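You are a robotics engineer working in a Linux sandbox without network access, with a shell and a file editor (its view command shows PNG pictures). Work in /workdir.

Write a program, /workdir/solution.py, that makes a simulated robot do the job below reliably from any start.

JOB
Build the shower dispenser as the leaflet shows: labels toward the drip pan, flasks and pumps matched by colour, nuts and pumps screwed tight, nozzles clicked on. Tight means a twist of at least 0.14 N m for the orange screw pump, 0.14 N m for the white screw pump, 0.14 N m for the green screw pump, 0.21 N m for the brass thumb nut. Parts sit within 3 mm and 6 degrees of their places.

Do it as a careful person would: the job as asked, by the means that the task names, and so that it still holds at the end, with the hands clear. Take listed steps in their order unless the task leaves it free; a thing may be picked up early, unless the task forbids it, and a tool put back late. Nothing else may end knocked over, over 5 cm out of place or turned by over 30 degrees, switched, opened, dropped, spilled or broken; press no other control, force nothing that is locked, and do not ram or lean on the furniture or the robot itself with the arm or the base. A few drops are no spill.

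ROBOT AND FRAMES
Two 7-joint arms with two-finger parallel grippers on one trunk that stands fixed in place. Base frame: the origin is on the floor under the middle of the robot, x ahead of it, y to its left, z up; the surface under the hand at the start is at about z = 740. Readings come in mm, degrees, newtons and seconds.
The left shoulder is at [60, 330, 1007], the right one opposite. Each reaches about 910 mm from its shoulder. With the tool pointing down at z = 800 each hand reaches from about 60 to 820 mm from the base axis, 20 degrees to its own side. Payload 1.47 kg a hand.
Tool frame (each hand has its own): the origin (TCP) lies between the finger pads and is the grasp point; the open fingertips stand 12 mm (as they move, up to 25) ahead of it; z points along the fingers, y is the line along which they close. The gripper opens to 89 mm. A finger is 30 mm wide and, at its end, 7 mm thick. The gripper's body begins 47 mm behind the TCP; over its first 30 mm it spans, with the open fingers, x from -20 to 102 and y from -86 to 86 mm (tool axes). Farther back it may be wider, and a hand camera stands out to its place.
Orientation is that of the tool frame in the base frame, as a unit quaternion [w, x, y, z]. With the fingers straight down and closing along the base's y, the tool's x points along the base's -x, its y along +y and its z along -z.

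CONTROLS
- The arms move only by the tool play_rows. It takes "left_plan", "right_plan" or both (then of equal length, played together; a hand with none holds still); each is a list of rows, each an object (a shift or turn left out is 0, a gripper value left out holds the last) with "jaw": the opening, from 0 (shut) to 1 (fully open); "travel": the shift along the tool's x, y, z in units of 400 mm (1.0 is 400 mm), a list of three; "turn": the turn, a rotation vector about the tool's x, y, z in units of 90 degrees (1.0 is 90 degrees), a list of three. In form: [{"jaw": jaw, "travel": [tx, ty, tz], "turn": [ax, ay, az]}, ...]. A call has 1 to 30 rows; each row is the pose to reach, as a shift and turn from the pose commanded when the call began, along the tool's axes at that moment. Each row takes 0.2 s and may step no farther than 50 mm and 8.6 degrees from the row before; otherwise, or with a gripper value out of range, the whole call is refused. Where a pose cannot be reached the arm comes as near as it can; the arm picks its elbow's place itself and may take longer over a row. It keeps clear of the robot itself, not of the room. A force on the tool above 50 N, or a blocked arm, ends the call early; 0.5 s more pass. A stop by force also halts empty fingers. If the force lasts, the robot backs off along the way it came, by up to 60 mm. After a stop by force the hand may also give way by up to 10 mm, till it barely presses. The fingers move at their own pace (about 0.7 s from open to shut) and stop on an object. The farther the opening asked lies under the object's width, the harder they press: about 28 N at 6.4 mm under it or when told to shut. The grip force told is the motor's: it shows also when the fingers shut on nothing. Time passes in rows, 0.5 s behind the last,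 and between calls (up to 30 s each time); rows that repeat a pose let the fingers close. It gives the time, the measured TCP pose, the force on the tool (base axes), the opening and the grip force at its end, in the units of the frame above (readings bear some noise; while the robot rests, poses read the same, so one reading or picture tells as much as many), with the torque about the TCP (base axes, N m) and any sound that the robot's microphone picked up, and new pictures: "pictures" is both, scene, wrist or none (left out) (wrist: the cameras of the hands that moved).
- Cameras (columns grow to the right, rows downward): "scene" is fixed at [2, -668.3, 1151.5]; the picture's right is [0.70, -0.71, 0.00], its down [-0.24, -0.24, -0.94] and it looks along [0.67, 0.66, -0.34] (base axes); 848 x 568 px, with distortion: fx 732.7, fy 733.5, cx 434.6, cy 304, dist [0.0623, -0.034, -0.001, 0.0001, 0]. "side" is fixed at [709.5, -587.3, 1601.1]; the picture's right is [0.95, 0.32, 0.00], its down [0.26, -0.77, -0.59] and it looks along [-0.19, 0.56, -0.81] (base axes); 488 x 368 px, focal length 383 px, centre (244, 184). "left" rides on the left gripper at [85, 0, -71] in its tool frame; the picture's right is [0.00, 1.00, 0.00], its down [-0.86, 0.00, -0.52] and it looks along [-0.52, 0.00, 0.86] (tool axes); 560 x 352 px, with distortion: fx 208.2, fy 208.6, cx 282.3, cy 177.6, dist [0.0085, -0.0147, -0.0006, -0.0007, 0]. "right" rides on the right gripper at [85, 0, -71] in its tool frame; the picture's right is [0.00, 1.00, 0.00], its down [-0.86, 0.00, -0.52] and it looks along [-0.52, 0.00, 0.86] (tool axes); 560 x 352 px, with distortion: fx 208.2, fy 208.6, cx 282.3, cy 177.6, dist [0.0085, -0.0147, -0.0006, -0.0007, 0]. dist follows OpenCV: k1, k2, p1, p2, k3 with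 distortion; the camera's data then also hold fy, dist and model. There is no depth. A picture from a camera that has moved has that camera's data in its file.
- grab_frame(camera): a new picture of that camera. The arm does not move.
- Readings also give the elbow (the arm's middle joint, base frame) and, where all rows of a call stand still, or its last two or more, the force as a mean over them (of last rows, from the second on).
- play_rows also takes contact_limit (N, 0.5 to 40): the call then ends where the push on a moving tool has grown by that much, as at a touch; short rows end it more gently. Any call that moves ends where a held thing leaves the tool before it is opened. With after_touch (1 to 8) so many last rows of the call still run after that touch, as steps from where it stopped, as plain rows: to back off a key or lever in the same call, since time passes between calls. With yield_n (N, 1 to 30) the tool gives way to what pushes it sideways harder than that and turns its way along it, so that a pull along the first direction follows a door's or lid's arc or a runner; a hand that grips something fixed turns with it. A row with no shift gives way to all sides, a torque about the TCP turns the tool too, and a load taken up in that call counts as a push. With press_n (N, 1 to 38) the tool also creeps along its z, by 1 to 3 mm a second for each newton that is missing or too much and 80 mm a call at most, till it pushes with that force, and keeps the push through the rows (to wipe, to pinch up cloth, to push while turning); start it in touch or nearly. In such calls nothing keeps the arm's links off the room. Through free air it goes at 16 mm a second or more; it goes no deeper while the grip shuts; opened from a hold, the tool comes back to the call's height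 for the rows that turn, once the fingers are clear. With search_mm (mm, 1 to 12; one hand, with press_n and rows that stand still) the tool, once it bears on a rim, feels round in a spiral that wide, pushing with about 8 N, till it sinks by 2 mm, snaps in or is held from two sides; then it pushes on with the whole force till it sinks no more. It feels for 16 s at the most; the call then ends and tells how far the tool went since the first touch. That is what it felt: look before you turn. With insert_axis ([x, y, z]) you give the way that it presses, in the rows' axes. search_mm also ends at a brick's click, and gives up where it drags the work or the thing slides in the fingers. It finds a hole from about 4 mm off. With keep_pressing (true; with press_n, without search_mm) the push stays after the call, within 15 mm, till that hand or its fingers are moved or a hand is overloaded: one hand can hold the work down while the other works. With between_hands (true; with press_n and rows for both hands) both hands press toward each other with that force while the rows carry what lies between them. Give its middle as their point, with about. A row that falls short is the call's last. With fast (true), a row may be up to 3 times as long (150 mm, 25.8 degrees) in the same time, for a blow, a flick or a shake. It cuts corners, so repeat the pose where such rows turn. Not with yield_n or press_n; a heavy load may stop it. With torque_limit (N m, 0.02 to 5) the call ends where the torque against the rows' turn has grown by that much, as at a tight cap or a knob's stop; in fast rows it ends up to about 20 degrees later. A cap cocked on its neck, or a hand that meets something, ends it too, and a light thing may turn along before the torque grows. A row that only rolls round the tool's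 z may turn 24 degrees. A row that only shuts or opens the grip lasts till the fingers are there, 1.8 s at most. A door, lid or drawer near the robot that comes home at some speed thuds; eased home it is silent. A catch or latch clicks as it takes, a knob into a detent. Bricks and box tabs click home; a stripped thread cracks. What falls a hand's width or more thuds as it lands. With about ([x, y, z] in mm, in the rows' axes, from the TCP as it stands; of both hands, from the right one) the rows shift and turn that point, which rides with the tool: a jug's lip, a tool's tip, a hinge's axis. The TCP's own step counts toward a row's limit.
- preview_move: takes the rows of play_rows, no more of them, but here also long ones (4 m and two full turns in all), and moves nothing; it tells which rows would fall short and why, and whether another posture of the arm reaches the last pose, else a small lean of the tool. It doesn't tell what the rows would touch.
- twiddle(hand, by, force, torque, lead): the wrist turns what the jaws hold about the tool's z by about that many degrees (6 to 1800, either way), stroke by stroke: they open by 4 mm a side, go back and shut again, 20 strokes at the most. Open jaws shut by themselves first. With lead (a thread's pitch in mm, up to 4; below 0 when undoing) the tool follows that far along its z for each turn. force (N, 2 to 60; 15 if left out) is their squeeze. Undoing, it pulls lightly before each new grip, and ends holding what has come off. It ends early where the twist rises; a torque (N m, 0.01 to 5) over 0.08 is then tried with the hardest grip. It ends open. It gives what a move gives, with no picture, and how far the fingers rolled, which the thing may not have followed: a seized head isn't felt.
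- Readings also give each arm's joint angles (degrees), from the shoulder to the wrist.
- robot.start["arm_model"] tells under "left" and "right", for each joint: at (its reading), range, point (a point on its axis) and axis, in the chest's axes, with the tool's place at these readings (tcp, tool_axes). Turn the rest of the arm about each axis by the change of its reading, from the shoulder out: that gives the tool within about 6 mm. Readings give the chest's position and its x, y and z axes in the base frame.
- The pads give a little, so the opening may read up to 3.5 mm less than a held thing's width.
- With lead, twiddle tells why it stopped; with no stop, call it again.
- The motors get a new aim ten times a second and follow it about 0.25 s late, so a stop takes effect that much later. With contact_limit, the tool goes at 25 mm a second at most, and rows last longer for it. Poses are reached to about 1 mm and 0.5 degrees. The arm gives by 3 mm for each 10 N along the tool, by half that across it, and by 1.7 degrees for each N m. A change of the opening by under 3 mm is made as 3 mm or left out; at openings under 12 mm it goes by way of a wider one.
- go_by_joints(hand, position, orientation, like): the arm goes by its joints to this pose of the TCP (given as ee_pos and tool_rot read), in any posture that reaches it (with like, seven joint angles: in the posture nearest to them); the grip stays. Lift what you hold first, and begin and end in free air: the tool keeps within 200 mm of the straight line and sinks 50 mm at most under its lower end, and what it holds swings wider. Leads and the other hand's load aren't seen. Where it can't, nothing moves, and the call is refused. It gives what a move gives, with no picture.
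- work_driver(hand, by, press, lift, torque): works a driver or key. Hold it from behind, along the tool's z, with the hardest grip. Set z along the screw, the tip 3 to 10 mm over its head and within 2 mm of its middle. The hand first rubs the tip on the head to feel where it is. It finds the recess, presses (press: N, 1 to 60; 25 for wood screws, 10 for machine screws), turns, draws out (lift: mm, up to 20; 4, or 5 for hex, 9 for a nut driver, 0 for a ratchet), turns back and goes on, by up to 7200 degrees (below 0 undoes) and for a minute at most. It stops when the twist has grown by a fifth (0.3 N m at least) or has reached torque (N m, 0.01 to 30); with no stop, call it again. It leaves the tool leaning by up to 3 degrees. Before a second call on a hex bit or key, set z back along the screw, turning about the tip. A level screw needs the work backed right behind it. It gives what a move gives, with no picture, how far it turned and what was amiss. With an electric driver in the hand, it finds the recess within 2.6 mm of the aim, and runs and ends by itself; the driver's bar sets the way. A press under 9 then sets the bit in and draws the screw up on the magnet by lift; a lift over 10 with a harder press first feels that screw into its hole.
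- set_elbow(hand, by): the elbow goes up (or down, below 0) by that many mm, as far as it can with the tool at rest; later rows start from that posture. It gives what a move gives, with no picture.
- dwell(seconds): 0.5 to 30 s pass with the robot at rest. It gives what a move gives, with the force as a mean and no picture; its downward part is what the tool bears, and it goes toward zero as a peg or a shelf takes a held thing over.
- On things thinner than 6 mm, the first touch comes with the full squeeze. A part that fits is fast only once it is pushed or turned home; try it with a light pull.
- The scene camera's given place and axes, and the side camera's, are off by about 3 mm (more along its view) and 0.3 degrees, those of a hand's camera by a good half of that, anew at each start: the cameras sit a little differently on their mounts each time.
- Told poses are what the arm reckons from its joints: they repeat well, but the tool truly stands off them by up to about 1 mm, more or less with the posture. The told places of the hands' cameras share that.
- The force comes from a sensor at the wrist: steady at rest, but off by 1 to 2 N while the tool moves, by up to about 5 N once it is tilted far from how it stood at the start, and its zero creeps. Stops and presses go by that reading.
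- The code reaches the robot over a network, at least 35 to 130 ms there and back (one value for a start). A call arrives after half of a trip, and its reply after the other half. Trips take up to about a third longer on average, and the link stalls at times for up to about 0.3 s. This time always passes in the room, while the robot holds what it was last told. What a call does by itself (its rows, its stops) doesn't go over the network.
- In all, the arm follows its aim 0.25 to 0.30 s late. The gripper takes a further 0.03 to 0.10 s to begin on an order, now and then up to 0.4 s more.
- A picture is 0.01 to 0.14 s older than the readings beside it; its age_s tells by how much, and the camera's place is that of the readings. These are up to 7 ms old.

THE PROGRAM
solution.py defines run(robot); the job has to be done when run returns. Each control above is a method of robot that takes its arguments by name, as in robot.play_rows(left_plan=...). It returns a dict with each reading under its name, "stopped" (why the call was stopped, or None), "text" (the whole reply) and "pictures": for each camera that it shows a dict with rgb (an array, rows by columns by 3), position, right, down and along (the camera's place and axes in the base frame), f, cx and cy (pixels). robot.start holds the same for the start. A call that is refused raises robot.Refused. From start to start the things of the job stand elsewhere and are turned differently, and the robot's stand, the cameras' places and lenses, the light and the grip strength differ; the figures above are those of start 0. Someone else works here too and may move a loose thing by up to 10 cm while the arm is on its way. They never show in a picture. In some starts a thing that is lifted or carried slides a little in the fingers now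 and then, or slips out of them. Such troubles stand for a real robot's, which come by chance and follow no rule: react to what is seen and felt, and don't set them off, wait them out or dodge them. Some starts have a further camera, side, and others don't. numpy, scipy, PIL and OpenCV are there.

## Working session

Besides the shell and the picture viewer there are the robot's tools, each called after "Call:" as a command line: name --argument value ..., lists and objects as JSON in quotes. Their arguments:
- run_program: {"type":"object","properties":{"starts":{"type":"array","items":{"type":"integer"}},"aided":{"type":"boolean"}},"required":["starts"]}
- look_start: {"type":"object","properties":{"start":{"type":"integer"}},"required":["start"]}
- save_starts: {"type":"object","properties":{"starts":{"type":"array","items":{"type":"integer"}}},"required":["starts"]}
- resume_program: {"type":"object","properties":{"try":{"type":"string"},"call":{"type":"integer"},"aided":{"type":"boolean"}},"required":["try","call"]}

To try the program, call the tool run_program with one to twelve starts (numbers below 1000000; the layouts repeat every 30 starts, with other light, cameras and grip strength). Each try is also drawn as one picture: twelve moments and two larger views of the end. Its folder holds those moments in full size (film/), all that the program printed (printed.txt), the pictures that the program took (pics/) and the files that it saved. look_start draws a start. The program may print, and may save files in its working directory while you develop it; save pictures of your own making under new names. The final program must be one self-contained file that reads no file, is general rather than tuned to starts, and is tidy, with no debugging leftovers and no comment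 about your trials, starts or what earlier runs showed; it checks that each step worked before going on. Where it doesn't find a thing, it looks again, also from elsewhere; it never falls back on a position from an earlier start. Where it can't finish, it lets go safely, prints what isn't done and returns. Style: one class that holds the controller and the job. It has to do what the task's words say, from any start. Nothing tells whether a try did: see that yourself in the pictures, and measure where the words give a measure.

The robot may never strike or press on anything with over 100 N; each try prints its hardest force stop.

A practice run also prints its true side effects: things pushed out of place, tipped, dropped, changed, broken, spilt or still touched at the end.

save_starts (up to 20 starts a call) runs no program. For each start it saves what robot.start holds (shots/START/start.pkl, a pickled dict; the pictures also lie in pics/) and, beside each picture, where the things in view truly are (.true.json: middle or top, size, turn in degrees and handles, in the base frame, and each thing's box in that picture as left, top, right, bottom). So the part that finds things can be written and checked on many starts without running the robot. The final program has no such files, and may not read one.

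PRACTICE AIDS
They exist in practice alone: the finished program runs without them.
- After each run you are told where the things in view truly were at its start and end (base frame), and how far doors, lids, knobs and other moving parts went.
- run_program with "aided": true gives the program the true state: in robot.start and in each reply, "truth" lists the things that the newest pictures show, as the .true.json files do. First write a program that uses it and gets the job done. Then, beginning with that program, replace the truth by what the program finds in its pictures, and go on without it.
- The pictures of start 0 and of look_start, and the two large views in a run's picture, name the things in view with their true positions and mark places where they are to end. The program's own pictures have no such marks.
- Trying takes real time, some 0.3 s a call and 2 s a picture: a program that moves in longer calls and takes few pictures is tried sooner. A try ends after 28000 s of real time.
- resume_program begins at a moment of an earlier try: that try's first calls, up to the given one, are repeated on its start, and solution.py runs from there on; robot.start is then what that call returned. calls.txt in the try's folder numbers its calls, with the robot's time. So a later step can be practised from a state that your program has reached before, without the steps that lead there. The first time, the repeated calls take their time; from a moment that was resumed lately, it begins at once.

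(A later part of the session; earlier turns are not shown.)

```bash
cd /workdir && sed -n 520,960p dev/job.py
```

```text
    def wariness(self, tool):
        """How much a tool pose is like those at which the hand has been held up."""
        gaps = [gap_between(tool, mishap) for mishap in self.mishaps]
        return sum(8 * np.exp(-(distance / 25) ** 2 - (angle / 22) ** 2) for distance, angle in gaps)

    def plans(self, part, goal, pitches=PITCHES, also=()):
        """Hands and grasps that bring the part to the goal, the easiest first."""
        grip, plans, top = GRIPS[part.kind], [], self.top()
        points = self.obstacles(part, also)
        foot = top + HEADROOM - corners_of(part.shape)[..., 2].min() * (pitches != [0])
        for pitch, hand in itertools.product(pitches, SIDES):
            cost = abs(pitch) / 10 + 0.7 * (hand != self.hand)
            if len(plans) > 5 and cost + 2.6 > sorted(plan.effort for plan in plans)[5]:
                continue
            grasps = {yaw: grasp_of(grip, yaw, pitch) for yaw in grip.yaws}
            drop = overhang(grip, grasps[grip.yaws[0]])
            pick, place = ({yaw: effort_of(hand, frame @ grasp, grip.width + room, points, max(foot + grasp[2, 3], top + 50))
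                            for yaw, grasp in grasps.items()}
                           for frame, room in ((part.pose, 12), (raised(goal, drop), 8)))
            for here in grip.yaws:
                there = min((yaw for yaw in grip.yaws if (yaw - here) % grip.period == 0), key=place.get)
                effort = cost + pick[here] + place[there] + part.tried.count((hand, pitch, here))
                effort += self.wariness(part.pose @ grasps[here])
                if effort < np.inf:
                    plans.append(Record(effort=effort, part=part, hand=hand, grasp=grasps[here], width=grip.width,
                                        opening=grip.width + 12, out=UP, key=(hand, pitch, here), goal=goal @ pose(yaw=there - here),
                                        level=max(foot + grasps[here][2, 3], top + 50)))
        return sorted(plans, key=lambda plan: plan.effort)

    def choose(self, plans):
        """The first of the plans whose poses the arm can really reach."""
        for plan in plans[:20]:
            self.switch(plan.hand)
            stops = [frame @ plan.grasp for frame in (plan.part.pose, plan.goal)]
            if self.reaches([frame for stop in stops
                             for frame in (at_level(stop, plan.level), stop, at_level(stop, plan.level))]):
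                plan.part.tried.append(plan.key)
                note("plan", plan.key, round(plan.effort, 1))  # dev
                return plan
        return None

    def free_spots(self, part, lies, yaws):
        """Poses on the bare table of a part that lies so over the origin, the roomiest first."""
        things = spatial.cKDTree(self.obstacles(part)[:, :2])
        outline = surface(Record(shape=part.shape, pose=lies), 15)
        places = np.array(list(itertools.product(range(420, 640, 15), range(-450, 451, 25), [0])))
        spots = []
        for yaw in yaws:
            points = (places[:, None] + carry(pose(yaw=yaw), outline))[..., :2]
            room = np.minimum(things.query(points)[0], 1.5 * (points[..., 0] - 380)).min(1)
            merit = room.clip(None, 100) - abs(places[:, 1]) / 20 - places[:, 0] / 20
            spots += [(merit[index], pose(*places[index], yaw) @ lies) for index in np.argsort(-merit)[:90] if room[index] > 10]
        return [spot for _, spot in sorted(spots, key=lambda pair: -pair[0])]

    def holds(self, part):
        """Hands and grasps that can take a part however it lies."""
        points, holds, level = self.obstacles(), [], self.top() + 70
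        away = np.linalg.norm(points - middle_of(part), axis=1)
        around = np.vstack([points[away < 70], points[(away >= 70) & (away < 300)][::3]])
        for hold, hand in itertools.product(grasps_from_above(part, around), SIDES):
            tool = part.pose @ hold.grasp
            key = (hand, *np.round(tool[:3, 2] * 4), *np.round(tool[:3, 3] / 15))
            effort = hold.effort + effort_of(hand, tool, hold.opening, NOTHING, level)
            effort += self.wariness(tool) + part.tried.count(key)
            if effort < np.inf:
                holds.append(Record(**{**vars(hold), "effort": effort + 0.5 * (hand != self.hand)},
                                    part=part, hand=hand, out=-tool[:3, 2], key=key, level=level))
        note("holds", len(holds))  # dev
        return holds

    def plans_to_lay(self, part):
        """Plans that put a part on the table: upright, else with its top toward the robot for the next grip."""
        points, plans, kinds = self.obstacles(part), [], []
        options = [(hold.effort + cost, hold, lies) for hold in self.holds(part) for cost, lies in ways_to_lay(part, hold)]
        for cost, hold, lies in sorted(options, key=lambda option: option[0]):
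            kind = (hold.hand, *np.round((part.pose @ hold.grasp)[:3, [0, 2]].ravel() * 4), round(tilt_of(lies) / 20))
            if kind in kinds:
                continue
            kinds.append(kind)
            efforts = [(effort_of(hold.hand, spot @ hold.grasp, hold.width + 8, points, hold.level)
                        + 2 * spot[0, 2] + rank / 200, rank, spot)
                       for rank, spot in enumerate(self.free_spots(part, lies, range(0, 360, 30))) if rank % 5 == 0]
            effort, _, spot = min(efforts, default=(np.inf, 0, None))
            if effort < np.inf:
                plans.append(Record(**{**vars(hold), "effort": cost + effort, "goal": spot}))
            if len(plans) == 16 or len(kinds) == 40:
                break
        return sorted(plans, key=lambda plan: plan.effort)

    def plans_to_turn(self, part, goal):
        """Plans that take a lying pump straight to its goal."""
        points, plans = self.obstacles(part), []
        for hold in self.holds(part):
            if (lean := 180 - tilt_of(hold.grasp)) < 70:
                level = self.top() + HEADROOM + TUBE + hold.grasp[2, 3]
                effort, yaw = min((effort_of(hold.hand, goal @ pose(yaw=yaw) @ hold.grasp, hold.width + 8, points, level), yaw)
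                                  for yaw in range(0, 360, 20))
                if effort < np.inf:
                    plans.append(Record(**{**vars(hold), "effort": hold.effort + effort + lean / 20, "goal": goal @ pose(yaw=yaw)}))
        return sorted(plans, key=lambda plan: plan.effort)[::2]

    # ---- handling

    def approach(self, plan):
        """Brings the open fingers round the part, looking at it twice on the way, and shuts them."""
        part, grasp, views, count = plan.part, plan.grasp, [], len(self.mishaps)
        above = surface(part)[:, 2].max() + 15 - lowest(part.pose @ grasp, plan.width)
        back = pose(*plan.out * min(above / plan.out[2], 70))
        self.travel(at_level(back @ part.pose @ grasp, self.top() + 50), OPEN)
        for shift in (3, 1.2):
            view = self.look()
            if views_of(part, [view], 1) and hidden_share(part, (view.tool @ view.mount)[:3, 3], self.known()) < 0.5:
                views.append(view)
                if not self.sees(part, [view], on_table(part, shift)):
                    part.lost, self.mishaps = True, self.mishaps[:count]
                    raise RuntimeError(f"{part.name} is not where it was")
            if shift == 3:
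                self.mishaps.append(part.pose @ grasp)
                self.go(back @ part.pose @ grasp, plan.opening, contact_limit=8)
        fit(part, views, self.known(), on_table(part, 1, 0.5))
        if not self.move(part.pose @ grasp, contact_limit=6):
            self.move(part.pose @ grasp, contact_limit=4)
        if gap_between(part.pose @ grasp, self.tool())[0] < 3:
            self.grip(0)
        note(" grip", self.width(), show(inverse(part.pose @ grasp) @ self.tool()))  # dev
        if abs(self.width() - plan.width) > 2.5:
            part.lost = True
            self.grip(plan.opening)
            self.go(back @ self.aim[self.hand])
            raise RuntimeError(f"{part.name} did not come between the fingers")
        self.mishaps.pop()

    def pick(self, plan):
        part = plan.part
        self.approach(plan)
        held = inverse(self.tool()) @ part.pose
        held[1, 3] = inverse(plan.grasp)[1, 3]
        self.held, part.grasp, part.origin = part, inverse(held), part.pose
        part.first_view, part.first_grasp = self.look(), part.grasp
        if not self.move(pose(*25 * plan.out) @ self.aim[self.hand], contact_limit=10) and self.now["stopped"]:
            self.mishaps.append(part.origin @ part.grasp)
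            self.move(part.origin @ part.grasp, contact_limit=15)
            part.lost = True
            self.let_go()
            raise RuntimeError(f"{part.name} is caught")

    def let_go(self):
        part, self.held = self.held, None
        self.grip(self.width() + 8)
        self.go(raised(self.aim[self.hand], 45))

    def hover(self, goal):
        """Brings the held part over a goal and tells whether its pose in the hand is still known."""
        self.convey(goal @ self.held.grasp)
        known = self.mind_slide()
        self.go(at_level(goal @ self.held.grasp, self.aim[self.hand][2, 3]))
        return known

    def put_down(self, spot):
        part = self.held
        self.hover(spot)
        self.move(raised(spot @ part.grasp, 25), contact_limit=6)
        self.move(raised(spot @ part.grasp, -2), stride=10, contact_limit=4)
        self.let_go()
        part.pose = spot

    def set_aside(self, part, goal, pitches=PITCHES, also=()):
        """Moves a part to a spot on the table from which it can be brought to its goal."""
        for spot in self.free_spots(part, pose(z=TABLE_Z), (0, -15, 15))[:90:3]:
            part.pose, stands = spot, part.pose
            onward = self.plans(part, goal, pitches, also)
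            part.pose = stands
            if onward and (plan := self.choose(self.plans(part, spot))):
                note("aside", show(spot))  # dev
                self.pick(plan)
                self.put_down(plan.goal)
                return True
        return False

    def lay_down(self, part):
        """Takes a part however it lies and puts it on the bare table, upright if the grip allows it."""
        plan = self.choose(self.plans_to_lay(part))
        if not plan:
            raise RuntimeError(f"{part.name} is out of reach")
        note("lay", show(plan.goal), round(tilt_of(plan.goal)), "tilts", round(180 - tilt_of(part.pose @ plan.grasp)), round(180 - tilt_of(plan.goal @ plan.grasp)))  # dev
        self.pick(plan)
        self.put_down(plan.goal)
        part.lost = True
        self.find(part)

    def recover(self):
        """Puts back what is still held, finds what is lost and stands up what has fallen."""
        if part := self.held:
            self.go(raised(self.aim[self.hand], 10))
            self.put_down(part.origin)
            part.lost = True
        for part in self.parts:
            if part.lost:
                self.sighted_by = None
                self.find(part)
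        for part in self.parts:
            if part.seat is None and part.kind != "pump" and tilt_of(part.pose) > 1:
                self.lay_down(part)
                if tilt_of(part.pose) > 1:
                    raise RuntimeError(f"{part.name} does not stand yet")

    # ---- fitting

    def lower(self, goal, entry, force):
        """Lowers the held part, slowly where it meets the rim, and gives the height that is left."""
        tool = goal @ self.held.grasp
        slowly = [raised(tool, height) for height in np.arange(entry + 2, max(entry - 8, -3), -1.0)]
        if self.move(raised(tool, entry + 3), rest=1, contact_limit=force + 2) and self.play(slowly, contact_limit=force):
            self.move(raised(tool, -3), stride=20, contact_limit=7)
        self.mind_slide()
        left = step_of(inverse(goal) @ self.held.pose)
        note(" lower", np.round(left, 1), self.now[self.hand + "_wrist_force"])  # dev
        return left[2]

    def back_off(self, goal, entry):
        self.go(at_level(self.aim[self.hand], (goal @ self.held.grasp)[2, 3] + entry + 3), stride=10)

    def insert(self, goal, entry):
        """Lowers the held part into its seat; where it lands on the rim, lifts it and tries beside."""
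        for x, y, yaw in PECKS:
            if self.lower(goal @ pose(x, y, 0, yaw), entry, 3.5) < min(entry / 2, 10):
                return
            self.back_off(goal, entry)
        raise RuntimeError(f"{self.held.name} does not go in")

    def start_on(self, goal, entry):
        """Starts a nut, pump or nozzle on its stud: feels the rim beside it, then where it sinks deeper."""
        heights = {}
        for probe in PROBES:
            if (height := self.lower(goal @ pose(*probe), entry, 8)) < entry + 3:
                heights[probe] = height
                rim, deepest = max(heights.values()), min(heights, key=heights.get)
                if rim - heights[deepest] > 1.5:
                    if deepest != probe:
                        self.back_off(goal, entry)
                        height = self.lower(goal @ pose(*deepest), entry, 8)
                    if rim - height > 4.5 or rim - self.push(goal) > 3.8:
                        return
                    del heights[deepest]
            self.back_off(goal, entry)
        raise RuntimeError(f"{self.held.name} does not go on")

    def push(self, goal):
        """Pushes the held part firmly down and gives the height that is left."""
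        self.play([self.aim[self.hand]] * 8, press_n=16, insert_axis=(-self.tool()[2, :3]).tolist())
        self.move(self.tool())
        self.mind_slide()
        note(" push", round(step_of(inverse(goal) @ self.held.pose)[2], 1))  # dev
        return step_of(inverse(goal) @ self.held.pose)[2]

    def place(self, plan):
        """Brings a part to its seat, or onto the stud on which it is to be fastened."""
        part, grip = plan.part, GRIPS[plan.part.kind]
        seat = inverse(self.base.pose) @ plan.goal
        if self.sighted_by != self.hand:
            self.inspect()
        self.pick(plan)
        goal = self.base.pose @ seat
        if not self.hover(goal):
            raise RuntimeError(f"{part.name} has shifted in the fingers")
        if 0 < (q := fit(Record(**vars(self.base)), [part.last_view], self.known()[1:], on_table(self.base, 2))) < 0.2:
            raise RuntimeError("the base has been moved")
        note(" basecheck", round(q, 2))  # dev
        if grip.rest:
            self.start_on(goal, grip.entry)
        else:
            drop = overhang(grip, plan.grasp)
            self.insert(raised(goal, drop), grip.entry - drop)
        part.seat = raised(seat, grip.rest)
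        self.let_go()
        part.pose = self.base.pose @ part.seat

    def tighten(self, part, seat):
        """Screws a nut or pump down until the twist has twice risen to its torque."""
        thread, grip = THREADS[part.kind], GRIPS[part.kind]
        plan = self.choose(self.plans(part, part.pose, [0]))
        if not plan:
            raise RuntimeError(f"{part.name} is out of reach")
        self.approach(plan)
        centre = part.pose[:2, 3]
        floor = (self.base.pose @ seat @ plan.grasp)[2, 3]
        tight = 0
        for _ in range(thread.calls):
            self.now = self.robot.twiddle(hand=self.hand, by=120 if tight else 720, force=28 if tight else 15,
                                          lead=thread.lead, torque=thread.torque)
            tight += "torque asked for" in (self.now["stopped"] or "")
            tool = self.aim[self.hand] = self.tool()
            note(" screw", self.now.get("fingers rolled"), tight, np.round(tool[:3, 3] - [*centre, floor], 1), self.now["stopped"] if not tight else "", self.now.get("heard"))  # dev
            self.move(tool_pose(*centre, max(tool[2, 3], floor), heading(tool)), grip.width + 10)
            if tight == 2:
                break
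        self.go(raised(self.aim[self.hand], 45))
        if tight < 2:
            raise RuntimeError(f"{part.name} does not get tight")

    def press(self, point, force, yaws=ANY_YAW):
        """Presses with the shut fingertips down to a point on the dispenser; tells whether it got home."""
        tools = [self.base.pose @ tool_pose(*point, yaw) @ pose(z=-fingertip(0)) for yaw in yaws]
        _, hand, tool = min(((effort_of(hand, tool, 0, NOTHING, self.top() + 50) + (hand != self.hand), hand, tool)
                             for hand in SIDES for tool in tools), key=lambda option: option[0])
        self.switch(hand)
        self.travel(raised(tool, 30), 0)
        self.move(raised(tool, 9), stride=10, contact_limit=5)
        self.play([raised(tool, height) for height in np.linspace(7, -GIVE * force - 8, 24)], contact_limit=force)
        left, snapped = self.tool()[2, 3] - tool[2, 3], "snap" in str(self.now.get("heard"))
        note(" press", force, round(left, 1), snapped, self.now[hand + "_wrist_force"], bool(self.now["stopped"]))  # dev
        self.go(raised(tool, 45))
        return snapped or abs(left) < 3.2

    def fasten(self, part, seat):
        """Whatever a part needs once it has been let go."""
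        x, y, z = seat[:3, 3]
        if part.kind in THREADS:
            self.tighten(part, seat)
        elif part.kind == "nozzle":
            if not any(self.press((x, y, z + 18), force) for force in (30, 38)):
                raise RuntimeError("the nozzle does not click on")
        elif part.kind == "yoke":
            for _ in range(3):
                if all([self.press((x, side * FLASK_PITCH / 2, z + 6), 10, (90, 270)) for side in (-1, 1)]):
                    break

    def sits(self, part, views):
        """Whether the views show a part in its place, and a flask with its label toward the pan."""
        place = part.pose = self.base.pose @ part.seat
        seen = self.sees(part, views, np.diag([1.2, 1.2, 2, 1, 1, 1.5 * (GRIPS[part.kind].period > 15)]))
        off, part.pose = abs(step_of(inverse(place) @ part.pose)), place
        if part.kind == "flask": note(" label", round(label_marks(part, views, self.known())[0] * 100, 1))  # dev
        return (seen and (off < [3, 3, 3.5, 3, 3, 5]).all()
                and (part.kind != "flask" or label_marks(part, views, self.known())[0] > PRINTED))

    def confirm(self, part):
        """Checks from several sides that a part sits in its place."""
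        self.grip(OPEN)
        if not self.sits(part, [self.look()] + self.inspect()) and not self.sits(part, self.look_around(part)):
            part.lost = True
            raise RuntimeError(f"{part.name} does not sit in its place")

    # ---- the steps

    def free_yoke(self):
        """Sets the yoke aside if the flasks, once in, would bar the hand's way to it."""
        yoke, goal = self.loose("yoke")[0], self.base.pose @ pose(FLASK_X, 0, PLATE + SLEEVE_TOP)
        coming = [new_part(kind, colour, self.base.pose @ seat)
                  for kind, colour, seat in self.steps() if kind in ("flask", "sleeve")]
        if not yoke.tried and not any(plan.effort < 8 for plan in self.plans(yoke, goal, also=coming)):
            self.set_aside(yoke, goal, also=coming)

    def bring(self, kind, colour, seat):
        """Takes the handiest part of a kind to the seat, by way of the table if need be."""
        if kind == "flask" and len(self.loose(kind)) == 3:
            self.free_yoke()
        pitches, parts = [0] if kind == "nut" else PITCHES, self.loose(kind, colour)
        for _ in range(2):
            goal = self.base.pose @ seat
            plans = sum((self.plans(part, goal, pitches) if tilt_of(part.pose) < 20 else self.plans_to_turn(part, goal)
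                         for part in parts), [])
            if plan := self.choose(sorted(plans, key=lambda found: found.effort)):
                self.place(plan)
                return plan.part
            if kind == "pump" or not self.set_aside(parts[0], goal, pitches):
                break
        self.lay_down(parts[0])
        raise RuntimeError(f"{parts[0].name} had to be moved first")

    def install(self, kind, colour, seat):
        self.recover()
        part = self.seated(kind, seat) or self.bring(kind, colour, seat)
        self.fasten(part, seat)
        part.seat = at_level(part.seat, seat[2, 3])
        self.confirm(part)

    def review(self):
        """Looks once more at the parts that later work could have knocked, and puts them right."""
        views = self.inspect()
        for kind, colour, seat in self.steps():
            part = self.seated(kind, seat)
            if kind in ("pan", "grid", "nozzle") and not (part and self.sits(part, views)):
                note("REVIEW", kind)  # dev
                self.install(kind, colour, seat)

    def withdraw(self):
        """Puts down what is still held and takes the hand clear of the work."""
        if self.held:
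            self.put_down(self.held.origin)
        self.park()

    def persist(self, action, *details):
        """Tries an action again and again and tells whether it has worked."""
        for _ in range(ATTEMPTS):
            try:
                action(*details)
                return True
            except (RuntimeError, ValueError, self.robot.Refused) as setback:
                if not isinstance(setback, RuntimeError): note(traceback.format_exc())  # dev
                print(f"Setback: {setback}.")
        return False

    def steps(self):
        yoke_level = PLATE + SLEEVE_TOP
        yield "pan", "blue", pose(PAN_X, 0, PLATE)
        yield "grid", "steel", pose(PAN_X, 0, PLATE + 3.6)
        for colour, y in self.pockets.items():
            yield "flask", colour, pose(FLASK_X, y, PLATE)
        for y in (POST_Y, -POST_Y):
            yield "sleeve", "black", pose(FLASK_X, y, PLATE)
        yield "yoke", "steel", pose(FLASK_X, 0, yoke_level)
        for y in (POST_Y, -POST_Y):
            yield "nut", "brass", pose(FLASK_X, y, yoke_level + 6)
        for colour, y in self.pockets.items():
            yield "pump", colour, pose(FLASK_X, y, yoke_level + 9)
        for y in POCKETS:
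            yield "nozzle", "black", pose(FLASK_X, y, yoke_level + 33)

    def build(self):
        if self.persist(self.survey):
            undone = list(self.steps())
            while undone and self.persist(self.install, *undone[0]):
                del undone[0]
            if undone:
                print("Not done: fitting", ", ".join(f"a {colour} {kind}" for kind, colour, _ in undone))
            elif self.persist(self.review):
                print("The dispenser is built.")
            else:
                print("Not done: the pan, the grid or a nozzle is out of place.")
        else:
            print("Not done: nothing is built, as the parts were not all found.")
        self.persist(self.withdraw)


def run(robot):
    Builder(robot).build()
```

```bash
cd /workdir && cat dev/hook.py dev/build.py dev/drops.py dev/s.sh dev/off.py dev/sim.py dev/ed.py
```

```text
# ---- dev only
import pickle, base64, traceback, time, zlib
np.set_printoptions(suppress=True, linewidth=200, precision=2)
DEV = True; NOTES = []; TAP = None
def note(*a): NOTES.append(f'[{TAP.n0 + len(TAP.log)}] ' + ' '.join(str(x) for x in a))
_print = print
def print(*a):
    note('!!', *a)
    if not str(a[0]).startswith('Setback'): _print(f'[{TAP.n0 + len(TAP.log)}]', *a)
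def show(f):
    s = step_of(f); return '(%.1f %.1f %.1f|%.1f %.1f %.1f)' % tuple(s)
def extra(r):
    return ' | '.join(l[:400] for l in r['text'].split('\n') if l and not l.startswith(('left_', 'right_', 'chest', 'clock', 'left joints', 'right joints')))
class Tap:
    def __init__(s, robot): s.r, s.start, s.log, s.n0 = robot, robot.start, [], 0
    def __getattr__(s, n):
        f = getattr(s.r, n)
        if not callable(f) or n == 'Refused': return f
        def g(**k):
            r = f(**k); d = dict(r)
            d['pictures'] = {h: {**p, 'rgb': cv2.imencode('.png', np.asarray(p['rgb']))[1]} for h, p in r.get('pictures', {}).items()}
            s.log.append((n, k, d)); return r
        return g
FITS = []; _fit = fit
def fit(part, views, others, freedoms):
    before = part.pose; q = _fit(part, views, others, freedoms)
    FITS.append((TAP.n0 + len(TAP.log), part.kind, part.colour, before, part.pose, q, [(v.call, v.mount) for v in views], [(o.kind, o.colour, o.pose) for o in others if o is not part], freedoms))
    return q
LASTVIEW = [None]; _look = Builder.look
def look(self):
    v = _look(self); v.call = TAP.n0 + len(TAP.log) - 1; LASTVIEW[0] = v; return v
Builder.look = look
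def run(robot):
    global TAP
    tap = TAP = Tap(robot); b = Builder(tap); first = 0; cps = {}
    def cp(i):
        for p in b.parts:
            if p is not b.held: p.first_view = p.last_view = None
        cps[i] = pickle.dumps((i, tap.n0 + len(tap.log), {k: v for k, v in b.__dict__.items() if k not in ('robot', 'now')}))
    try:
        if STATE:
            first, tap.n0, st = pickle.loads(zlib.decompress(base64.b64decode(STATE))); b.__dict__.update(st); first = FIRST if FIRST >= 0 else first
            for p in b.parts: p.shape = shape_of(p.kind, p.colour); p.not_at = []; b.__dict__.setdefault('fixtures', [])
            for p in b.fixtures: p.shape = shape_of(p.kind, p.colour)
        else:
            b.survey()
        if EXTRA: exec(EXTRA, globals(), dict(b=b, robot=tap, cp=cp))
        for i, step in enumerate(b.steps()):
            if i < first: continue
            cp(i)
            if i >= LAST: break
            note(f'== step {i} {step[0]} {step[1]} t={b.now.get("clock")} cpu={time.process_time():.0f}')
            if not b.persist(b.install, *step): print('FAILED step', i); break
        else:
            b.persist(b.review); b.park(); print('all done')
    except Exception:
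        note(traceback.format_exc()); print(traceback.format_exc()[-160:])
    cp(200)
    open('notes.txt', 'w').write('\n'.join(NOTES) + '\n')
    pickle.dump(cps, open('cps.pkl', 'wb')); pickle.dump((tap.log, FITS, tap.n0), open('log.pkl', 'wb'))
# build.py [final] [from=RUN:STEP] [last=N] [extra=FILE]
import sys,pickle,base64,zlib,glob
a=dict(x.split('=') if '=' in x else (x,1) for x in sys.argv[1:])
s=''.join(open('/workdir/dev/'+f).read() for f in('vis.py','vis2.py','vis3.py','job.py'))
if 'final' in a:
    s=''.join(l for l in s.splitlines(True) if not l.rstrip().endswith('# dev'))
else:
    st=''
    if 'from' in a:
        r,i=a['from'].split(':');d=glob.glob(f'/workdir/runs/{r}')[0];c=pickle.load(open(d+'/cps.pkl','rb'))[int(i)]
        st=base64.b64encode(zlib.compress(c)).decode();print('resume',d,'call',pickle.loads(c)[1])
    s+=open('/workdir/dev/hook.py').read()+f"STATE={st!r}\nLAST={a.get('last',99)}\nFIRST={a.get('first',-1)}\nEXTRA={open(a['extra']).read() if 'extra' in a else ''!r}\n"
open('/workdir/solution.py','w').write(s);compile(s,'s','exec')
# EXTRA: let go of parts on purpose during the carry, to test the recovery
import random
rng = random.Random(str(robot.start['left_ee_pos']) + str(robot.start['pictures']['scene']['position'] if 'scene' in robot.start.get('pictures', {}) else ''))
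def patch(b, rng, P):
    convey, follow, install, st = b.convey, b.follow, b.install, dict(drop=False, inside=False, seen=[])
    def install2(kind, colour, seat):
        key = (kind, *seat[:3, 3])
        if key not in st['seen']: st['seen'].append(key); st['drop'] = rng.random() < P.get(kind, .5)
        return install(kind, colour, seat)
    def convey2(t):
        st['inside'] = True
        try: convey(t)
        finally: st['inside'] = False
    def follow2(rows, *a, **k):
        if not (st['inside'] and st['drop']): return follow(rows, *a, **k)
        st['drop'] = False; n = rng.randint(1, len(rows)); part = b.held
        if n > 5: follow(rows[:n - 4])
        R = b.rows(rows[max(0, n - 4) if n > 5 else 0:n + 1]); R[max(0, len(R) - 3)]['jaw'] = min(1, (b.width() + 20) / OPEN)
        b.now = b.robot.play_rows(**{b.hand + '_plan': R}); b.aim[b.hand] = b.tool()
        part.pose = b.tool() @ inverse(part.grasp); b.held, part.lost = None, True
        note('DROP', part.name, show(part.pose)); raise RuntimeError('test drop of ' + part.kind)
    Builder.install = lambda s, *a: install2(*a); Builder.convey = lambda s, t: convey2(t); Builder.follow = lambda s, *a, **k: follow2(*a, **k)
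patch(b, rng, dict(flask=.4, sleeve=.5, pan=.5, grid=.5, yoke=.6, nut=.5, pump=.5, nozzle=.4))
#!/bin/bash
# s.sh RUN a b : the story (drops, finds, plans, setbacks) between calls
/workdir/dev/n.sh $1 $2 $3 400 | grep -v 'judge\|spot\| see \|lower\|slide\|convey\|basecheck\| plan \|screw\| label\|heard\|short\| push\| press\|== step' | sed 's/np.float64//g; s/!! Setback: /! /; s/the //g' | cut -c1-${4:-130} | awk '{k=$0; sub(/^\[[0-9]+\] /,"",k); if(k!=p1&&k!=p2) print; p2=p1; p1=k}'
import pickle,json,glob,time,sys
exec(open('dev/vis.py').read()+open('dev/vis2.py').read()+open('dev/vis3.py').read())
note=print
np.set_printoptions(suppress=True,linewidth=200,precision=2)
def mkview(r,h,mount=MOUNT):
    p=r['pictures'][h];tool=np.eye(4);tool[:3,:3]=Rotation.from_matrix(np.array([p['right'],p['down'],p['along']]).T@MOUNT[:3,:3].T).as_matrix();tool[:3,3]=r[h+'_ee_pos']
    rgb=p['rgb'] if p['rgb'].ndim==3 else cv2.imdecode(p['rgb'],1)
    return Record(image=cv2.GaussianBlur(rgb.astype('f4'),(0,0),.6),rgb=rgb,lens=p,tool=tool,mount=mount,opening=r[h+'_grip_width'],hand=h,masks=None,layers={},tint=None)
def truth(s):
    al={}
    for f in glob.glob(f'shots/{s%30}/pics/*.true.json'):
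        for t in json.load(open(f))['things']: al[(t['name'],tuple(t['centre']))]=t
    out=[]
    for t in al.values():
        k=[k for k in OUTLINES if k in t['name']][-1] if 'yoke' not in t['name'] else 'yoke'
        x,y,z=t['centre'];a=t['yaw']+90
        if k=='nozzle': x+=14.5*np.cos(np.radians(a));y+=14.5*np.sin(np.radians(a))
        out.append((k,x,y,a))
    return out
def draw(view,parts,sc=2,only=None):
    im=cv2.resize(view.rgb,None,fx=sc,fy=sc,interpolation=cv2.INTER_CUBIC)
    for p in only or parts:
        t=trace(view,p,parts,2)
        if t:
            for u,o,w in zip(t.pixel,t.offset,t.weight): cv2.circle(im,tuple(np.round(u*sc+(sc-1)/2).astype(int)),1,(0,255,255) if abs(o)<.9 and w>.3 else (255,0,255),-1)
    return im
def show(f): return '(%.1f %.1f %.1f|%.1f %.1f %.1f)' % tuple(step_of(f))
class Run:
    def __init__(s,name):
        s.d=glob.glob(f'runs/{name}')[0];x=pickle.load(open(s.d+'/log.pkl','rb'));s.L,s.F=x[:2];s.n0=x[2] if len(x)>2 else 0
    def view(s,c,mount=MOUNT):
        r=s.L[c-s.n0][2];v=mkview(r,list(r['pictures'])[0],mount);v.call=c;v.tint=s.tint(v.hand);return v
    def tint(s,h):
        if not hasattr(s,'T'):
            s.T=pickle.loads(pickle.load(open(s.d+'/cps.pkl','rb'))[200])[2].get('tints') if s.n0 else None
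            if not s.T: V=[mkview(r,k) for n,_,r in s.L[:60] for k in r.get('pictures',{})][:12];s.T={k:table_tint([v for v in V if v.hand==k]) for k in('left','right')}
        return s.T[h]
    def shots(s,a=0,b=1e9): return [i+s.n0 for i,x in enumerate(s.L) if x[2].get('pictures') and a<=i+s.n0<b]
    def fit(s,call,kind=None,i=-1):
        c,k,col,before,after,q,vs,oth,fr=[f for f in s.F if f[0]==call and kind in(None,f[1])][i]
        p=new_part(k,col,after);p.before=before;p.q=q;p.fr=fr
        return p,[s.view(*v) for v in vs],[new_part(*o) for o in oth]
def save(ims,cols,out='v/a.png'):
    h=max(i.shape[0] for i in ims);w=max(i.shape[1] for i in ims);M=np.zeros((h*-(-len(ims)//cols),w*cols,3),'u1')
    for n,i in enumerate(ims): M[n//cols*h:n//cols*h+i.shape[0],n%cols*w:n%cols*w+i.shape[1]]=i
    cv2.imwrite(out,M[...,::-1])
def label(im,t): im=im.copy();cv2.putText(im,str(t),(4,14),0,.5,(255,255,0));return im
def state(R,i=200): return pickle.loads(pickle.load(open(R.d+'/cps.pkl','rb'))[i])[2]
def views(R,a,b):
    st=state(R);V=[R.view(c) for c in R.shots(a,b)]
    for v in V: v.mount=st['mounts'][v.hand]
    return V
def crop(v,p,parts,sc=4,r=45):
    im=draw(v,parts,sc,[p]);u=project(v,carry(inverse(v.tool@v.mount),middle_of(p)))*sc
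    return label(cv2.getRectSubPix(im,(int(2*r*sc),int(2*r*sc)),(float(u[0]),float(u[1]))),v.call)
exec(open('dev/off.py').read());exec(open('dev/job.py').read());DEV=False
def builder(R,i=200):
    b=Builder.__new__(Builder);b.__dict__.update(state(R,i))
    for p in b.parts: p.shape=shape_of(p.kind,p.colour);p.not_at=[]
    if not hasattr(b,'fixtures'): b.fixtures=[new_part('leaflet','white',leaflet_in(views(R,0,60)[:12]))] if not R.n0 else []
    b.mishaps=[]
    for p in b.fixtures: p.shape=shape_of(p.kind,p.colour)
    return b
def edit(f,*pairs):
    s=open('/workdir/dev/'+f).read()
    for a,b in zip(pairs[::2],pairs[1::2]):
        assert s.count(a)==1,(s.count(a),a)
        s=s.replace(a,b)
    open('/workdir/dev/'+f,'w').write(s)
def between(f,a,b,new):
    s=open('/workdir/dev/'+f).read();assert s.count(a)==1,(s.count(a),a);i=s.index(a);j=s.index(b,i) if b else len(s)
    open('/workdir/dev/'+f,'w').write(s[:i]+new+s[j:])
```

```bash
cd /workdir && cat dev/vis.py
```

```text
"""Builds the shower dispenser in the order of its leaflet.

The parts are found with the hand cameras: first by colour, then exactly by laying the edges
of their known shapes onto the pictures. Each part is looked at again before it is gripped,
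in the hand, and in its place. Lengths are in mm, angles in degrees, poses are 4 x 4 matrices.
"""
import functools
import itertools
from types import SimpleNamespace as Record

import cv2
import numpy as np
from scipy import ndimage, spatial
from scipy.spatial.transform import Rotation

# ---------------------------------------------------------------------------------- poses

UP = np.array([0.0, 0.0, 1.0])


def pose(x=0.0, y=0.0, z=0.0, yaw=0.0):
    return twist([x, y, z, 0, 0, yaw])


def twist(step):
    """The pose made of a shift and a rotation vector."""
    result = np.eye(4)
    result[:3, :3] = Rotation.from_rotvec(step[3:], degrees=True).as_matrix()
    result[:3, 3] = step[:3]
    return result


def step_of(frame):
    return np.r_[frame[:3, 3], Rotation.from_matrix(frame[:3, :3]).as_rotvec(degrees=True)]


def inverse(frame):
    return np.linalg.inv(frame)


def carry(frame, points):
    return np.asarray(points, float) @ frame[:3, :3].T + frame[:3, 3]


def unit(vectors):
    return vectors / (np.linalg.norm(vectors, axis=-1, keepdims=True) + 1e-12)


def wrap(angle, period=360):
    return (angle + period / 2) % period - period / 2


def yaw_of(frame):
    return np.degrees(np.arctan2(frame[1, 0], frame[0, 0]))


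def tilt_of(frame):
    return np.degrees(np.arccos(np.clip(frame[2, 2], -1, 1)))


# --------------------------------------------------------------------------------- shapes
# A shape is a list of upright blocks and rods in the part's frame, whose origin is the middle
# of its foot. On the built dispenser x points from the drip pan to the flasks. Colours are
# given as ratios to the colour of the table.

COLOURS = {
    "black": (0.27, 0.29, 0.33), "steel": (1.1, 1.2, 1.42), "white": (1.05, 1.13, 1.27),
    "blue": (0.3, 0.5, 1.0), "orange": (1.0, 0.58, 0.25), "green": (0.33, 0.66, 0.5),
    "brass": (1.0, 0.82, 0.25), "wood": (0.85, 0.68, 0.55), "hole": (0.16, 0.16, 0.16),
}
ROUND, MIDDLE, HALF, COLOUR, BEVEL = 0, slice(1, 4), slice(4, 7), slice(7, 10), 10
PLATE, FLASK_X, FLASK_PITCH, PAN_X, POST_Y = 12.0, 28.0, 68.0, -34.1, 122.0
SHOULDER, NECK_TOP, SLEEVE_TOP, POST_TOP, TUBE = 105.3, 127.0, 106.0, 138.0, 71.5
POCKETS = (FLASK_PITCH, 0, -FLASK_PITCH)


def block(x, y, low, high, depth, width, colour, bevel=0.0):
    return [(0, x, y, (low + high) / 2, depth / 2, width / 2, (high - low) / 2,
             *np.log(COLOURS[colour]), bevel)]


def rod(x, y, low, high, diameter, colour, bevel=0.0):
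    return [(1, *block(x, y, low, high, diameter, diameter, colour, bevel)[0][1:])]


def spots(x, ys, height, diameter, colour="hole"):
    return sum((rod(x, y, height, height + 0.05, diameter, colour) for y in ys), [])


def walls(x, y, high, depth, width, wall, colour="black", low=PLATE):
    return sum((block(x + side * (depth + wall) / 2, y, low, high, wall, width + 2 * wall, colour)
                + block(x, y + side * (width + wall) / 2, low, high, depth, wall, colour)
                for side in (-1, 1)), [])


def shape_of(kind, colour):
    posts = (-POST_Y, POST_Y)
    return np.array({
        "base": block(-0.8, 0, 0, PLATE, 125, 280, "steel", 1) + walls(PAN_X, 0, 17, 44, 172, 2.6)
        + sum((walls(FLASK_X, y, 25.4, 46, 46, 3.4) for y in POCKETS), [])
        + sum((rod(FLASK_X, y, PLATE, POST_TOP, 8.2, "steel") for y in posts), []),
        "pan": block(0, 0, 0, 3.6, 42, 170, "blue", 1.5) + walls(0, 0, 19.5, 37, 165, 2.3, "blue", 3.6),
        "grid": block(0, 0, 12.7, 14.7, 33, 161, "steel") + block(0, 0, 0, 12.7, 28, 150, "steel")
        + block(0, 0, 14.7, 30, 5.5, 26, "steel") + spots(0, (-68, -48, -28, 28, 48, 68), 14.7, 9.2),
        "flask": block(0, 0, 0, SHOULDER, 44, 44, colour, 4.5)
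        + rod(0, 0, SHOULDER, NECK_TOP, 23.4, colour) + spots(0, [0], NECK_TOP, 17.4),
        "sleeve": rod(0, 0, 0, SLEEVE_TOP, 22, "black"),
        "yoke": block(0, 0, 0, 6, 38, 272, "steel") + spots(0, POCKETS, 6, 26) + spots(0, posts, 6, 8.8),
        "nut": rod(0, 0, 0, 20, 28, "brass", 1) + spots(0, [0], -0.05, 9),
        "pump": rod(0, 0, 0, 18, 32.3, colour, 2.5) + rod(0, 0, 18, 24.5, 14.6, "black")
        + rod(0, 0, 24.5, 34.5, 8, "white") + rod(0, 0, -TUBE, 0, 5, "white"),
        "nozzle": rod(0, 0, 0, 18, 22.2, "black") + block(-25, 0, 11.5, 17, 30, 7.4, "black", 1),
        "rack": block(0, 0, 0, 4, 76, 190, "wood") + block(0, 0, 73, 81.3, 50, 190, "wood")
        + block(0, 89, 4, 73, 50, 12, "wood") + block(0, -89, 4, 73, 50, 12, "wood"),
        "leaflet": block(0, 0, 0, 330, 10, 436, "white"),
        "trestle": block(0, 0, 0, 4, 14, 180, "wood")
        + block(0, 95, 0, 16, 50, 12, "wood") + block(0, -95, 0, 16, 50, 12, "wood"),
    }[kind], float)


def new_part(kind, colour, place):
    name = f"the {colour} {kind}" if kind in ("flask", "pump") else f"the {kind}"
    return Record(kind=kind, colour=colour, name=name, shape=shape_of(kind, colour), pose=place,
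                  seat=None, lost=False, tried=[], not_at=[])


def corners_of(shape):
    return shape[:, None, MIDDLE] + shape[:, None, HALF] * list(itertools.product((-1, 1), repeat=3))


def middle_of(part):
    return carry(part.pose, part.shape[0, MIDDLE])


def surface(thing, spacing=6):
    """Points all over a thing's surface, in the base frame."""
    found = []
    for solid in thing.shape:
        grid = np.stack(np.meshgrid(*[np.linspace(-1, 1, 2 + int(2 * half / spacing)) for half in solid[HALF]]), -1)
        grid = grid[abs(grid).max(-1) == 1]
        if solid[ROUND]:
            grid[:, :2] = unit(grid[:, :2]) * abs(grid[:, :2]).max(1, keepdims=True)
        found.append(solid[MIDDLE] + grid * solid[HALF])
    return carry(thing.pose, np.vstack(found))


def fingertip(opening):
    """How far the fingertips stand ahead of the TCP: the fingers swing on 55 mm links."""
    return np.sqrt(55 ** 2 - (opening / 2 - 9) ** 2) - 30.0


@functools.lru_cache(64)
def gripper_shape(opening):
    """The fingers, then the body, the camera and the wrist."""
    tip, pad = fingertip(opening), opening / 2
    inner, outer = min(pad + 8, 20), pad + 42
    fingers = [(0, pad + 3.5, tip - 39, tip, 30, 7, "black"),
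               (0, pad + 9.5, tip - 39, tip - 7, 17, 7, "black"),
               (0, pad + 11, tip - 52, tip - 39, 37, 16, "black"),
               (0, (inner + outer) / 2, -95, tip - 47, 37, outer - inner, "black")]
    solids = [block(x, side * y, *rest) for x, y, *rest in fingers for side in (-1, 1)]
    solids += [block(0, 0, -160, -71, 76, 104, "steel"), block(70, 0, -115, -72, 66, 36, "black"),
               rod(0, 0, -215, -160, 96, "white"), rod(0, 0, -300, -215, 170, "white")]
    return np.array(sum(solids, []))


# ------------------------------------------------------------------------------- pictures

MOUNT = np.array([[0, -0.8556, -0.5176, 85], [1, 0, 0, 0], [0, -0.5176, 0.8556, -71], [0, 0, 0, 1]])
TONES = np.array([[0.2, 0.2, 0.2], [0.7, 0, -0.7], [-0.41, 0.82, -0.41]])
SAMPLE = 0.25  # pixels between the samples across an edge


def project(view, points):
    """Pixels of points given in the camera's frame."""
    lens = view.lens
    k1, k2, p1, p2, k3 = lens.get("dist", np.zeros(5))
    x, y = (np.clip(points[..., i] / np.maximum(points[..., 2], 1), -1.8, 1.8) for i in (0, 1))
    r = x * x + y * y
    scale = 1 + r * (k1 + r * (k2 + r * k3))
    u = lens["f"] * (x * scale + 2 * p1 * x * y + p2 * (r + 2 * x * x)) + lens["cx"]
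    v = lens.get("fy", lens["f"]) * (y * scale + p1 * (r + 2 * y * y) + 2 * p2 * x * y) + lens["cy"]
    return np.stack([u, v], -1) - 0.5


def in_picture(view, points, border=3):
    pixels = project(view, points)
    size = np.array(view.image.shape[1::-1])
    return (points[..., 2] > 25) & ((pixels > border) & (pixels < size - 1 - border)).all(-1)


def pick_pixels(image, pixels, smooth=cv2.INTER_LINEAR):
    return cv2.remap(image, pixels.astype(np.float32), None, smooth, borderMode=cv2.BORDER_REPLICATE)


def cast(things, eye, rays):
    """Depth, colour and (thing, solid) number of what rays from the eye meet first."""
    depth, colour = np.full(len(rays), 1e9), np.zeros((len(rays), 3))
    owner = np.full((len(rays), 2), -1)
    for number, thing in enumerate(things):
        shape, local = thing.shape, inverse(thing.pose)
        start, half = carry(local, eye) - shape[:, MIDDLE], shape[:, HALF]
        way = rays @ local[:3, :3].T + 1e-9
        along = -way @ start.T
        near = np.flatnonzero(((start ** 2).sum(1) - along ** 2 < (half ** 2).sum(1)).any(1))
        if not len(near):
            continue
        way = way[near, None]
        walls_at = np.sort([(-half - start) / way, (half - start) / way], axis=0)
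        a, b = (way[..., :2] ** 2).sum(-1), (way[..., :2] * start[:, :2]).sum(-1)
        root = np.sqrt(np.maximum(b * b - a * ((start[:, :2] ** 2).sum(-1) - half[:, 0] ** 2), 0))
        is_rod = shape[:, ROUND] > 0
        enter = np.maximum(walls_at[0, ..., 2], np.where(is_rod, (-b - root) / a, walls_at[0, ..., :2].max(-1)))
        leave = np.minimum(walls_at[1, ..., 2], np.where(is_rod, (-b + root) / a, walls_at[1, ..., :2].min(-1)))
        hits = np.where((enter < leave) & (enter > 0), enter, np.inf)
        first = hits.min(1) < depth[near]
        solid, near = hits.argmin(1)[first], near[first]
        depth[near], colour[near] = hits.min(1)[first], shape[solid, COLOUR]
        owner[near, 0], owner[near, 1] = number, solid
    return depth, colour, owner


def edge_points(shape, eye, spacing):
    """Solid number, place (in half sizes) and direction of points along a shape's edges."""
    found = []
    for number, solid in enumerate(shape):
        half, lines = solid[HALF], []
        if solid[ROUND]:
            angle = np.linspace(0, 2 * np.pi, max(12, int(2 * np.pi * half[0] / spacing)), endpoint=False)
            cos, sin, zero = np.cos(angle), np.sin(angle), 0 * angle
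            for level in (-1, 1) if half[2] > 0.5 else (1,):
                found.append(np.c_[zero + number, cos, sin, zero + level, -sin, cos, zero])
            x, y = eye[:2] - solid[1:3]
            if np.hypot(x, y) > 1.05 * half[0]:
                rims = np.arctan2(y, x) + np.array([-1, 1]) * np.arccos(half[0] / np.hypot(x, y))
                lines = [(2, (np.cos(rim), np.sin(rim), 0)) for rim in rims]
        else:
            lines = [(axis, np.insert(corner, axis, 0))
                     for axis in range(3) for corner in itertools.product((-1, 1), repeat=2)]
        for axis, middle in lines:
            count = int(2 * (half[axis] - solid[BEVEL]) / spacing)
            line = np.tile(np.r_[number, middle, np.eye(3)[axis]], (count, 1))
            line[:, 1 + axis] = ((2 * np.arange(count) + 1 - count) * spacing / 2) / half[axis]
            found.append(line)
    found = np.vstack(found)
    return found[:, 0].astype(int), found[:, 1:4], found[:, 4:]


def scenery(view, part, others):
    """The part, and after it all that may hide it in the view."""
    hand = Record(shape=gripper_shape(view.opening), pose=view.tool)
    return [part, hand] + [other for other in others if other is not part]


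def trace(view, part, others, span):
    """Looks for the part's visible edges within span pixels of where its pose puts them.

    For each edge point it gives the strength of the edges found across it, where the strongest
    lies, and by how many pixels the point moves for a shift or turn of the part.
    """
    camera = view.tool @ view.mount
    local = inverse(camera) @ part.pose
    eye = inverse(local)[:3, 3]
    spacing = np.clip(np.linalg.norm(eye - part.shape[0, MIDDLE]) / 80, 1.2, 5)
    number, place, tangent = edge_points(part.shape, eye, spacing)
    solid = part.shape[number]
    point = solid[:, MIDDLE] + place * solid[:, HALF]
    outward, ray = place * (1 - abs(tangent)), unit(point - eye)
    outward[solid[:, ROUND] > 0] = place[solid[:, ROUND] > 0]
    normal = np.cross(ray, tangent)
    keep = in_picture(view, carry(local, point)) & (np.linalg.norm(normal, axis=1) > 0.25)
    normal = unit(normal) * np.sign((normal * outward).sum(1, keepdims=True) + 1e-9)

    # An edge counts where the model shows one clear change of colour, away from the fingers.
    things = scenery(view, part, others)
    rays = unit(ray + np.array([-0.001, 0.001, -0.011, 0.011])[:, None, None] * normal)
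    depth, colour, owner = (found.reshape(4, len(ray), -1) for found in
                            cast(things, camera[:3, 3], rays.reshape(-1, 3) @ part.pose[:3, :3].T))
    change = (colour[1] - colour[0]) @ TONES.T
    keep &= (owner[0, :, 0] == 0) & (owner[0, :, 1] == number) & (depth[1, :, 0] > depth[0, :, 0] - 4)
    keep &= (np.linalg.norm(change, axis=1) > 0.05) & (abs(colour[:2] - colour[2:]).sum((0, 2)) < 0.01)
    keep &= owner[3, :, 0] != 1
    if not keep.any():
        return None
    bevel = solid[:, [BEVEL]] * ((solid[:, [ROUND]] == 0) | (tangent[:, 2:] == 0))
    point += bevel * (normal - outward) * ((normal * outward).min(1, keepdims=True) > -0.05)
    point, tangent, normal, change = point[keep], tangent[keep], normal[keep], change[keep]

    pixel = project(view, carry(local, point))
    moves = np.stack([project(view, carry(local, point + 0.1 * axis)) - pixel for axis in np.eye(3)], -1) * 10
    across = unit(np.einsum("nij,nj->ni", moves, tangent)[:, ::-1] * [-1, 1])
    slope = np.einsum("ni,nij->nj", across, moves)
    side = np.sign((slope * normal).sum(1, keepdims=True))
    across, slope = across * side, slope * side

    offsets = np.arange(-span - 1, span + 1.01, SAMPLE)
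    profile = pick_pixels(view.image, pixel[:, None] + offsets[:, None] * across[:, None], cv2.INTER_CUBIC)
    tones = np.log(profile.clip(0) + 8) @ TONES.T
    rise = np.linalg.norm(profile[:, 8:] - profile[:, :-8], axis=-1)
    likeness = (unit(tones[:, 8:] - tones[:, :-8]) * unit(change)[:, None]).sum(-1).clip(0)
    before, here, after = rise[:, :-2], rise[:, 1:-1], rise[:, 2:]
    strength = (here * likeness[:, 1:-1]) * ((here > before) & (here >= after))
    offset = offsets[5:-5] + SAMPLE * (0.5 * (before - after) / np.minimum(before - 2 * here + after, -1e-6))
    best = np.arange(len(point)), (strength * (1 - 0.5 * (offsets[5:-5] / span) ** 2)).argmax(1)
    strength = strength ** 2 / (strength ** 2 + 14 ** 2)
    return Record(strength=strength, offset=offset[best].clip(-span, span), weight=strength[best],
                  lever=np.c_[slope, np.radians(np.cross(point, slope))], pixel=pixel)


def sweep(strength, lever):
    """The step, within two units of each freedom, that brings the most edge points onto edges."""
    chance = np.random.default_rng(0)
    best, rows = np.zeros(lever.shape[1]), np.arange(len(lever))
    for size, blur in ((2.0, 1.6), (0.7, 1.0), (0.25, 0.6)):
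        gain = ndimage.gaussian_filter1d(strength, blur / SAMPLE, axis=1, mode="constant") * blur / SAMPLE * 2.5
        gain = np.pad(gain.clip(0, 1), ((0, 0), (1, 1)))
        steps = best + size * chance.uniform(-1, 1, (1500, len(best))) * (np.arange(1500) > 0)[:, None]
        column = np.rint(steps @ lever.T / SAMPLE + (gain.shape[1] - 1) / 2).astype(int)
        score = gain[rows, column.clip(0, gain.shape[1] - 1)].mean(1) - 0.003 * (steps ** 2).sum(1)
        best = steps[score.argmax()]
    return best


def settle(lever, offset, weight, taken, slack):
    """A robust least squares step; the steps taken so far are pulled gently back to zero."""
    step = np.zeros(len(taken))
    for _ in range(8):
        trust = weight / (1 + ((offset - lever @ step) / slack) ** 2) ** 2
        step = np.linalg.solve(lever.T @ (lever * trust[:, None]) + np.eye(len(taken)),
                               lever.T @ (trust * offset) - taken)
    return step


def gather(traces, name):
    return np.concatenate([getattr(found, name) for found in traces])


def fit(part, views, others, freedoms):
    """Moves the part's pose onto its edges in the views and tells how well it fits, 0 to 1.

    Each row of freedoms is a shift and turn in the part's frame, as large as is likely.
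    """
    freedoms = np.atleast_2d(freedoms).astype(float)
    freedoms = freedoms[abs(freedoms).sum(1) > 0]
    start, taken, span = part.pose, np.zeros(len(freedoms)), 2
    for stage in ("size", "sweep", 3, 2, 1.5):
        traces = [found for view in views if (found := trace(view, part, others, span))]
        if sum(len(found.offset) for found in traces) < 12:
            part.pose = start
            return 0.0
        lever, offset, weight = gather(traces, "lever") @ freedoms.T, gather(traces, "offset"), gather(traces, "weight")
        if stage == "size":
            span = int(np.clip(2 * np.percentile(np.linalg.norm(lever, axis=1), 80) + 2, 3, 30))
            continue
        if stage == "sweep":
            thin = slice(None, None, 1 + len(lever) // 500)
            step, span = sweep(gather(traces, "strength")[thin], lever[thin]), 3
        else:
            step, span = settle(lever, offset, weight, taken, stage / 2), 2
        taken += step
        part.pose = start @ twist(taken @ freedoms)
    return float(np.mean(weight * (abs(offset - lever @ step) < 0.9)))


def calibrate(views, base, others):
    """Where one hand's camera truly sits, from its views of the base."""
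    loose, base_loose = np.diag([3, 3, 3, 0.25, 0.25, 0.25]), np.diag([3, 3, 0.05, 0.02, 0.02, 1])
    taken, start, to_camera = np.zeros(12), base.pose, pose(*MOUNT[:3, 3])
    for span in (7, 5, 3, 2, 1.5):
        rows = []
        for view in views:
            if found := trace(view, base, others, span):
                frame = inverse(base.pose) @ view.tool @ to_camera
                slope = found.lever[:, :3]
                turn = found.lever[:, 3:] - np.radians(np.cross(frame[:3, 3], slope))
                found.lever = np.c_[-np.c_[slope @ frame[:3, :3], turn @ frame[:3, :3]] @ loose,
                                    found.lever @ base_loose]
                rows.append(found)
        taken += settle(gather(rows, "lever"), gather(rows, "offset"), gather(rows, "weight"), taken, span / 2)
        base.pose = start @ twist(taken[6:] @ base_loose)
        mount = to_camera @ twist(taken[:6] @ loose) @ inverse(to_camera) @ MOUNT
        for view in views:
            view.mount, view.layers = mount, {}
    return mount


def edge_field(view, blur):
    """Each pixel's edge direction, as a vector of the doubled angle that is short where there is none."""
    x, y = (cv2.Sobel(np.log(view.image.clip(0) + 20), -1, *order) / 8 for order in ((1, 0), (0, 1)))
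    field = np.dstack([(x * x - y * y).sum(-1), (2 * x * y).sum(-1)]) / ((x * x + y * y).sum(-1)[..., None] + 0.05 ** 2)
    return cv2.GaussianBlur(field, (0, 0), blur)


def slide_between(first, second, shape, held):
    """How a held shape has slid or turned between the pads from one view to another.

    Gives the motion in the tool's frame, or None if the shape is not to be found again.
    """
    lens, pads = first.lens, fingertip(first.opening) - 8
    v, u = np.nonzero(cv2.Canny(np.uint8(first.image.clip(0, 255)), 20, 40)[:-22])
    rays = unit(np.c_[(u + 0.5 - lens["cx"]) / lens["f"], (v + 0.5 - lens["cy"]) / lens["f"], np.ones(len(u))])
    grown = shape.copy()
    grown[:, HALF] += 0.6
    things = [Record(shape=grown, pose=held), Record(shape=gripper_shape(first.opening - 3), pose=np.eye(4))]
    depth, _, owner = cast(things, first.mount[:3, 3], rays @ first.mount[:3, :3].T)
    points = (rays * depth[:, None])[owner[:, 0] == 0]
    if len(points) < 20:
        return None
    points = points[::1 + len(points) // 500]
    edges = pick_pixels(edge_field(first, 0.3), project(first, points)[None])[0]
    x, y, z = (carry(first.mount, points) - pads * UP).T

    def matches(steps, field):
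        along, down, turn = steps.T[..., None]
        cos, sin = np.cos(np.radians(turn)), np.sin(np.radians(turn))
        moved = np.dstack([cos * x + sin * z + along, y + 0 * turn, cos * z - sin * x + down + pads])
        found = pick_pixels(field, project(second, carry(inverse(second.mount), moved)))
        return (found * edges).sum((1, 2)) / (edges ** 2).sum()

    chance, downward = np.random.default_rng(0), unit(-second.tool[2, [0, 2, 1]] * [1, 1, 0])
    steps = chance.normal(size=(8000, 3)) * [2, 1.5, 4] + chance.uniform(-4, 22, (8000, 1)).clip(0) * downward
    for size, blur in ((1.0, 2.0), (0.4, 1.0), (0.15, 0.5)):
        field = edge_field(second, blur)
        aside = steps - (steps @ downward).clip(0)[:, None] * downward
        best = steps[np.argsort(matches(steps, field) - 0.04 * np.log1p(aside ** 2 @ [0.4, 0.2, 0.1]))[-20:]]
        steps = np.vstack([best, (best + size * chance.normal(size=(50, 20, 3))).reshape(-1, 3)])
    moved, still = matches(np.array([best[-1], [0, 0, 0]]), field)
    note(" slide", best[-1].round(1), f"{moved:.2f} {still:.2f}")  # dev
    if moved < 0.2:
        return None
    along, down, turn = best[-1] * (moved > still + 0.08)
    return twist([along, 0, down + pads, 0, turn, 0]) @ pose(z=-pads)
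```

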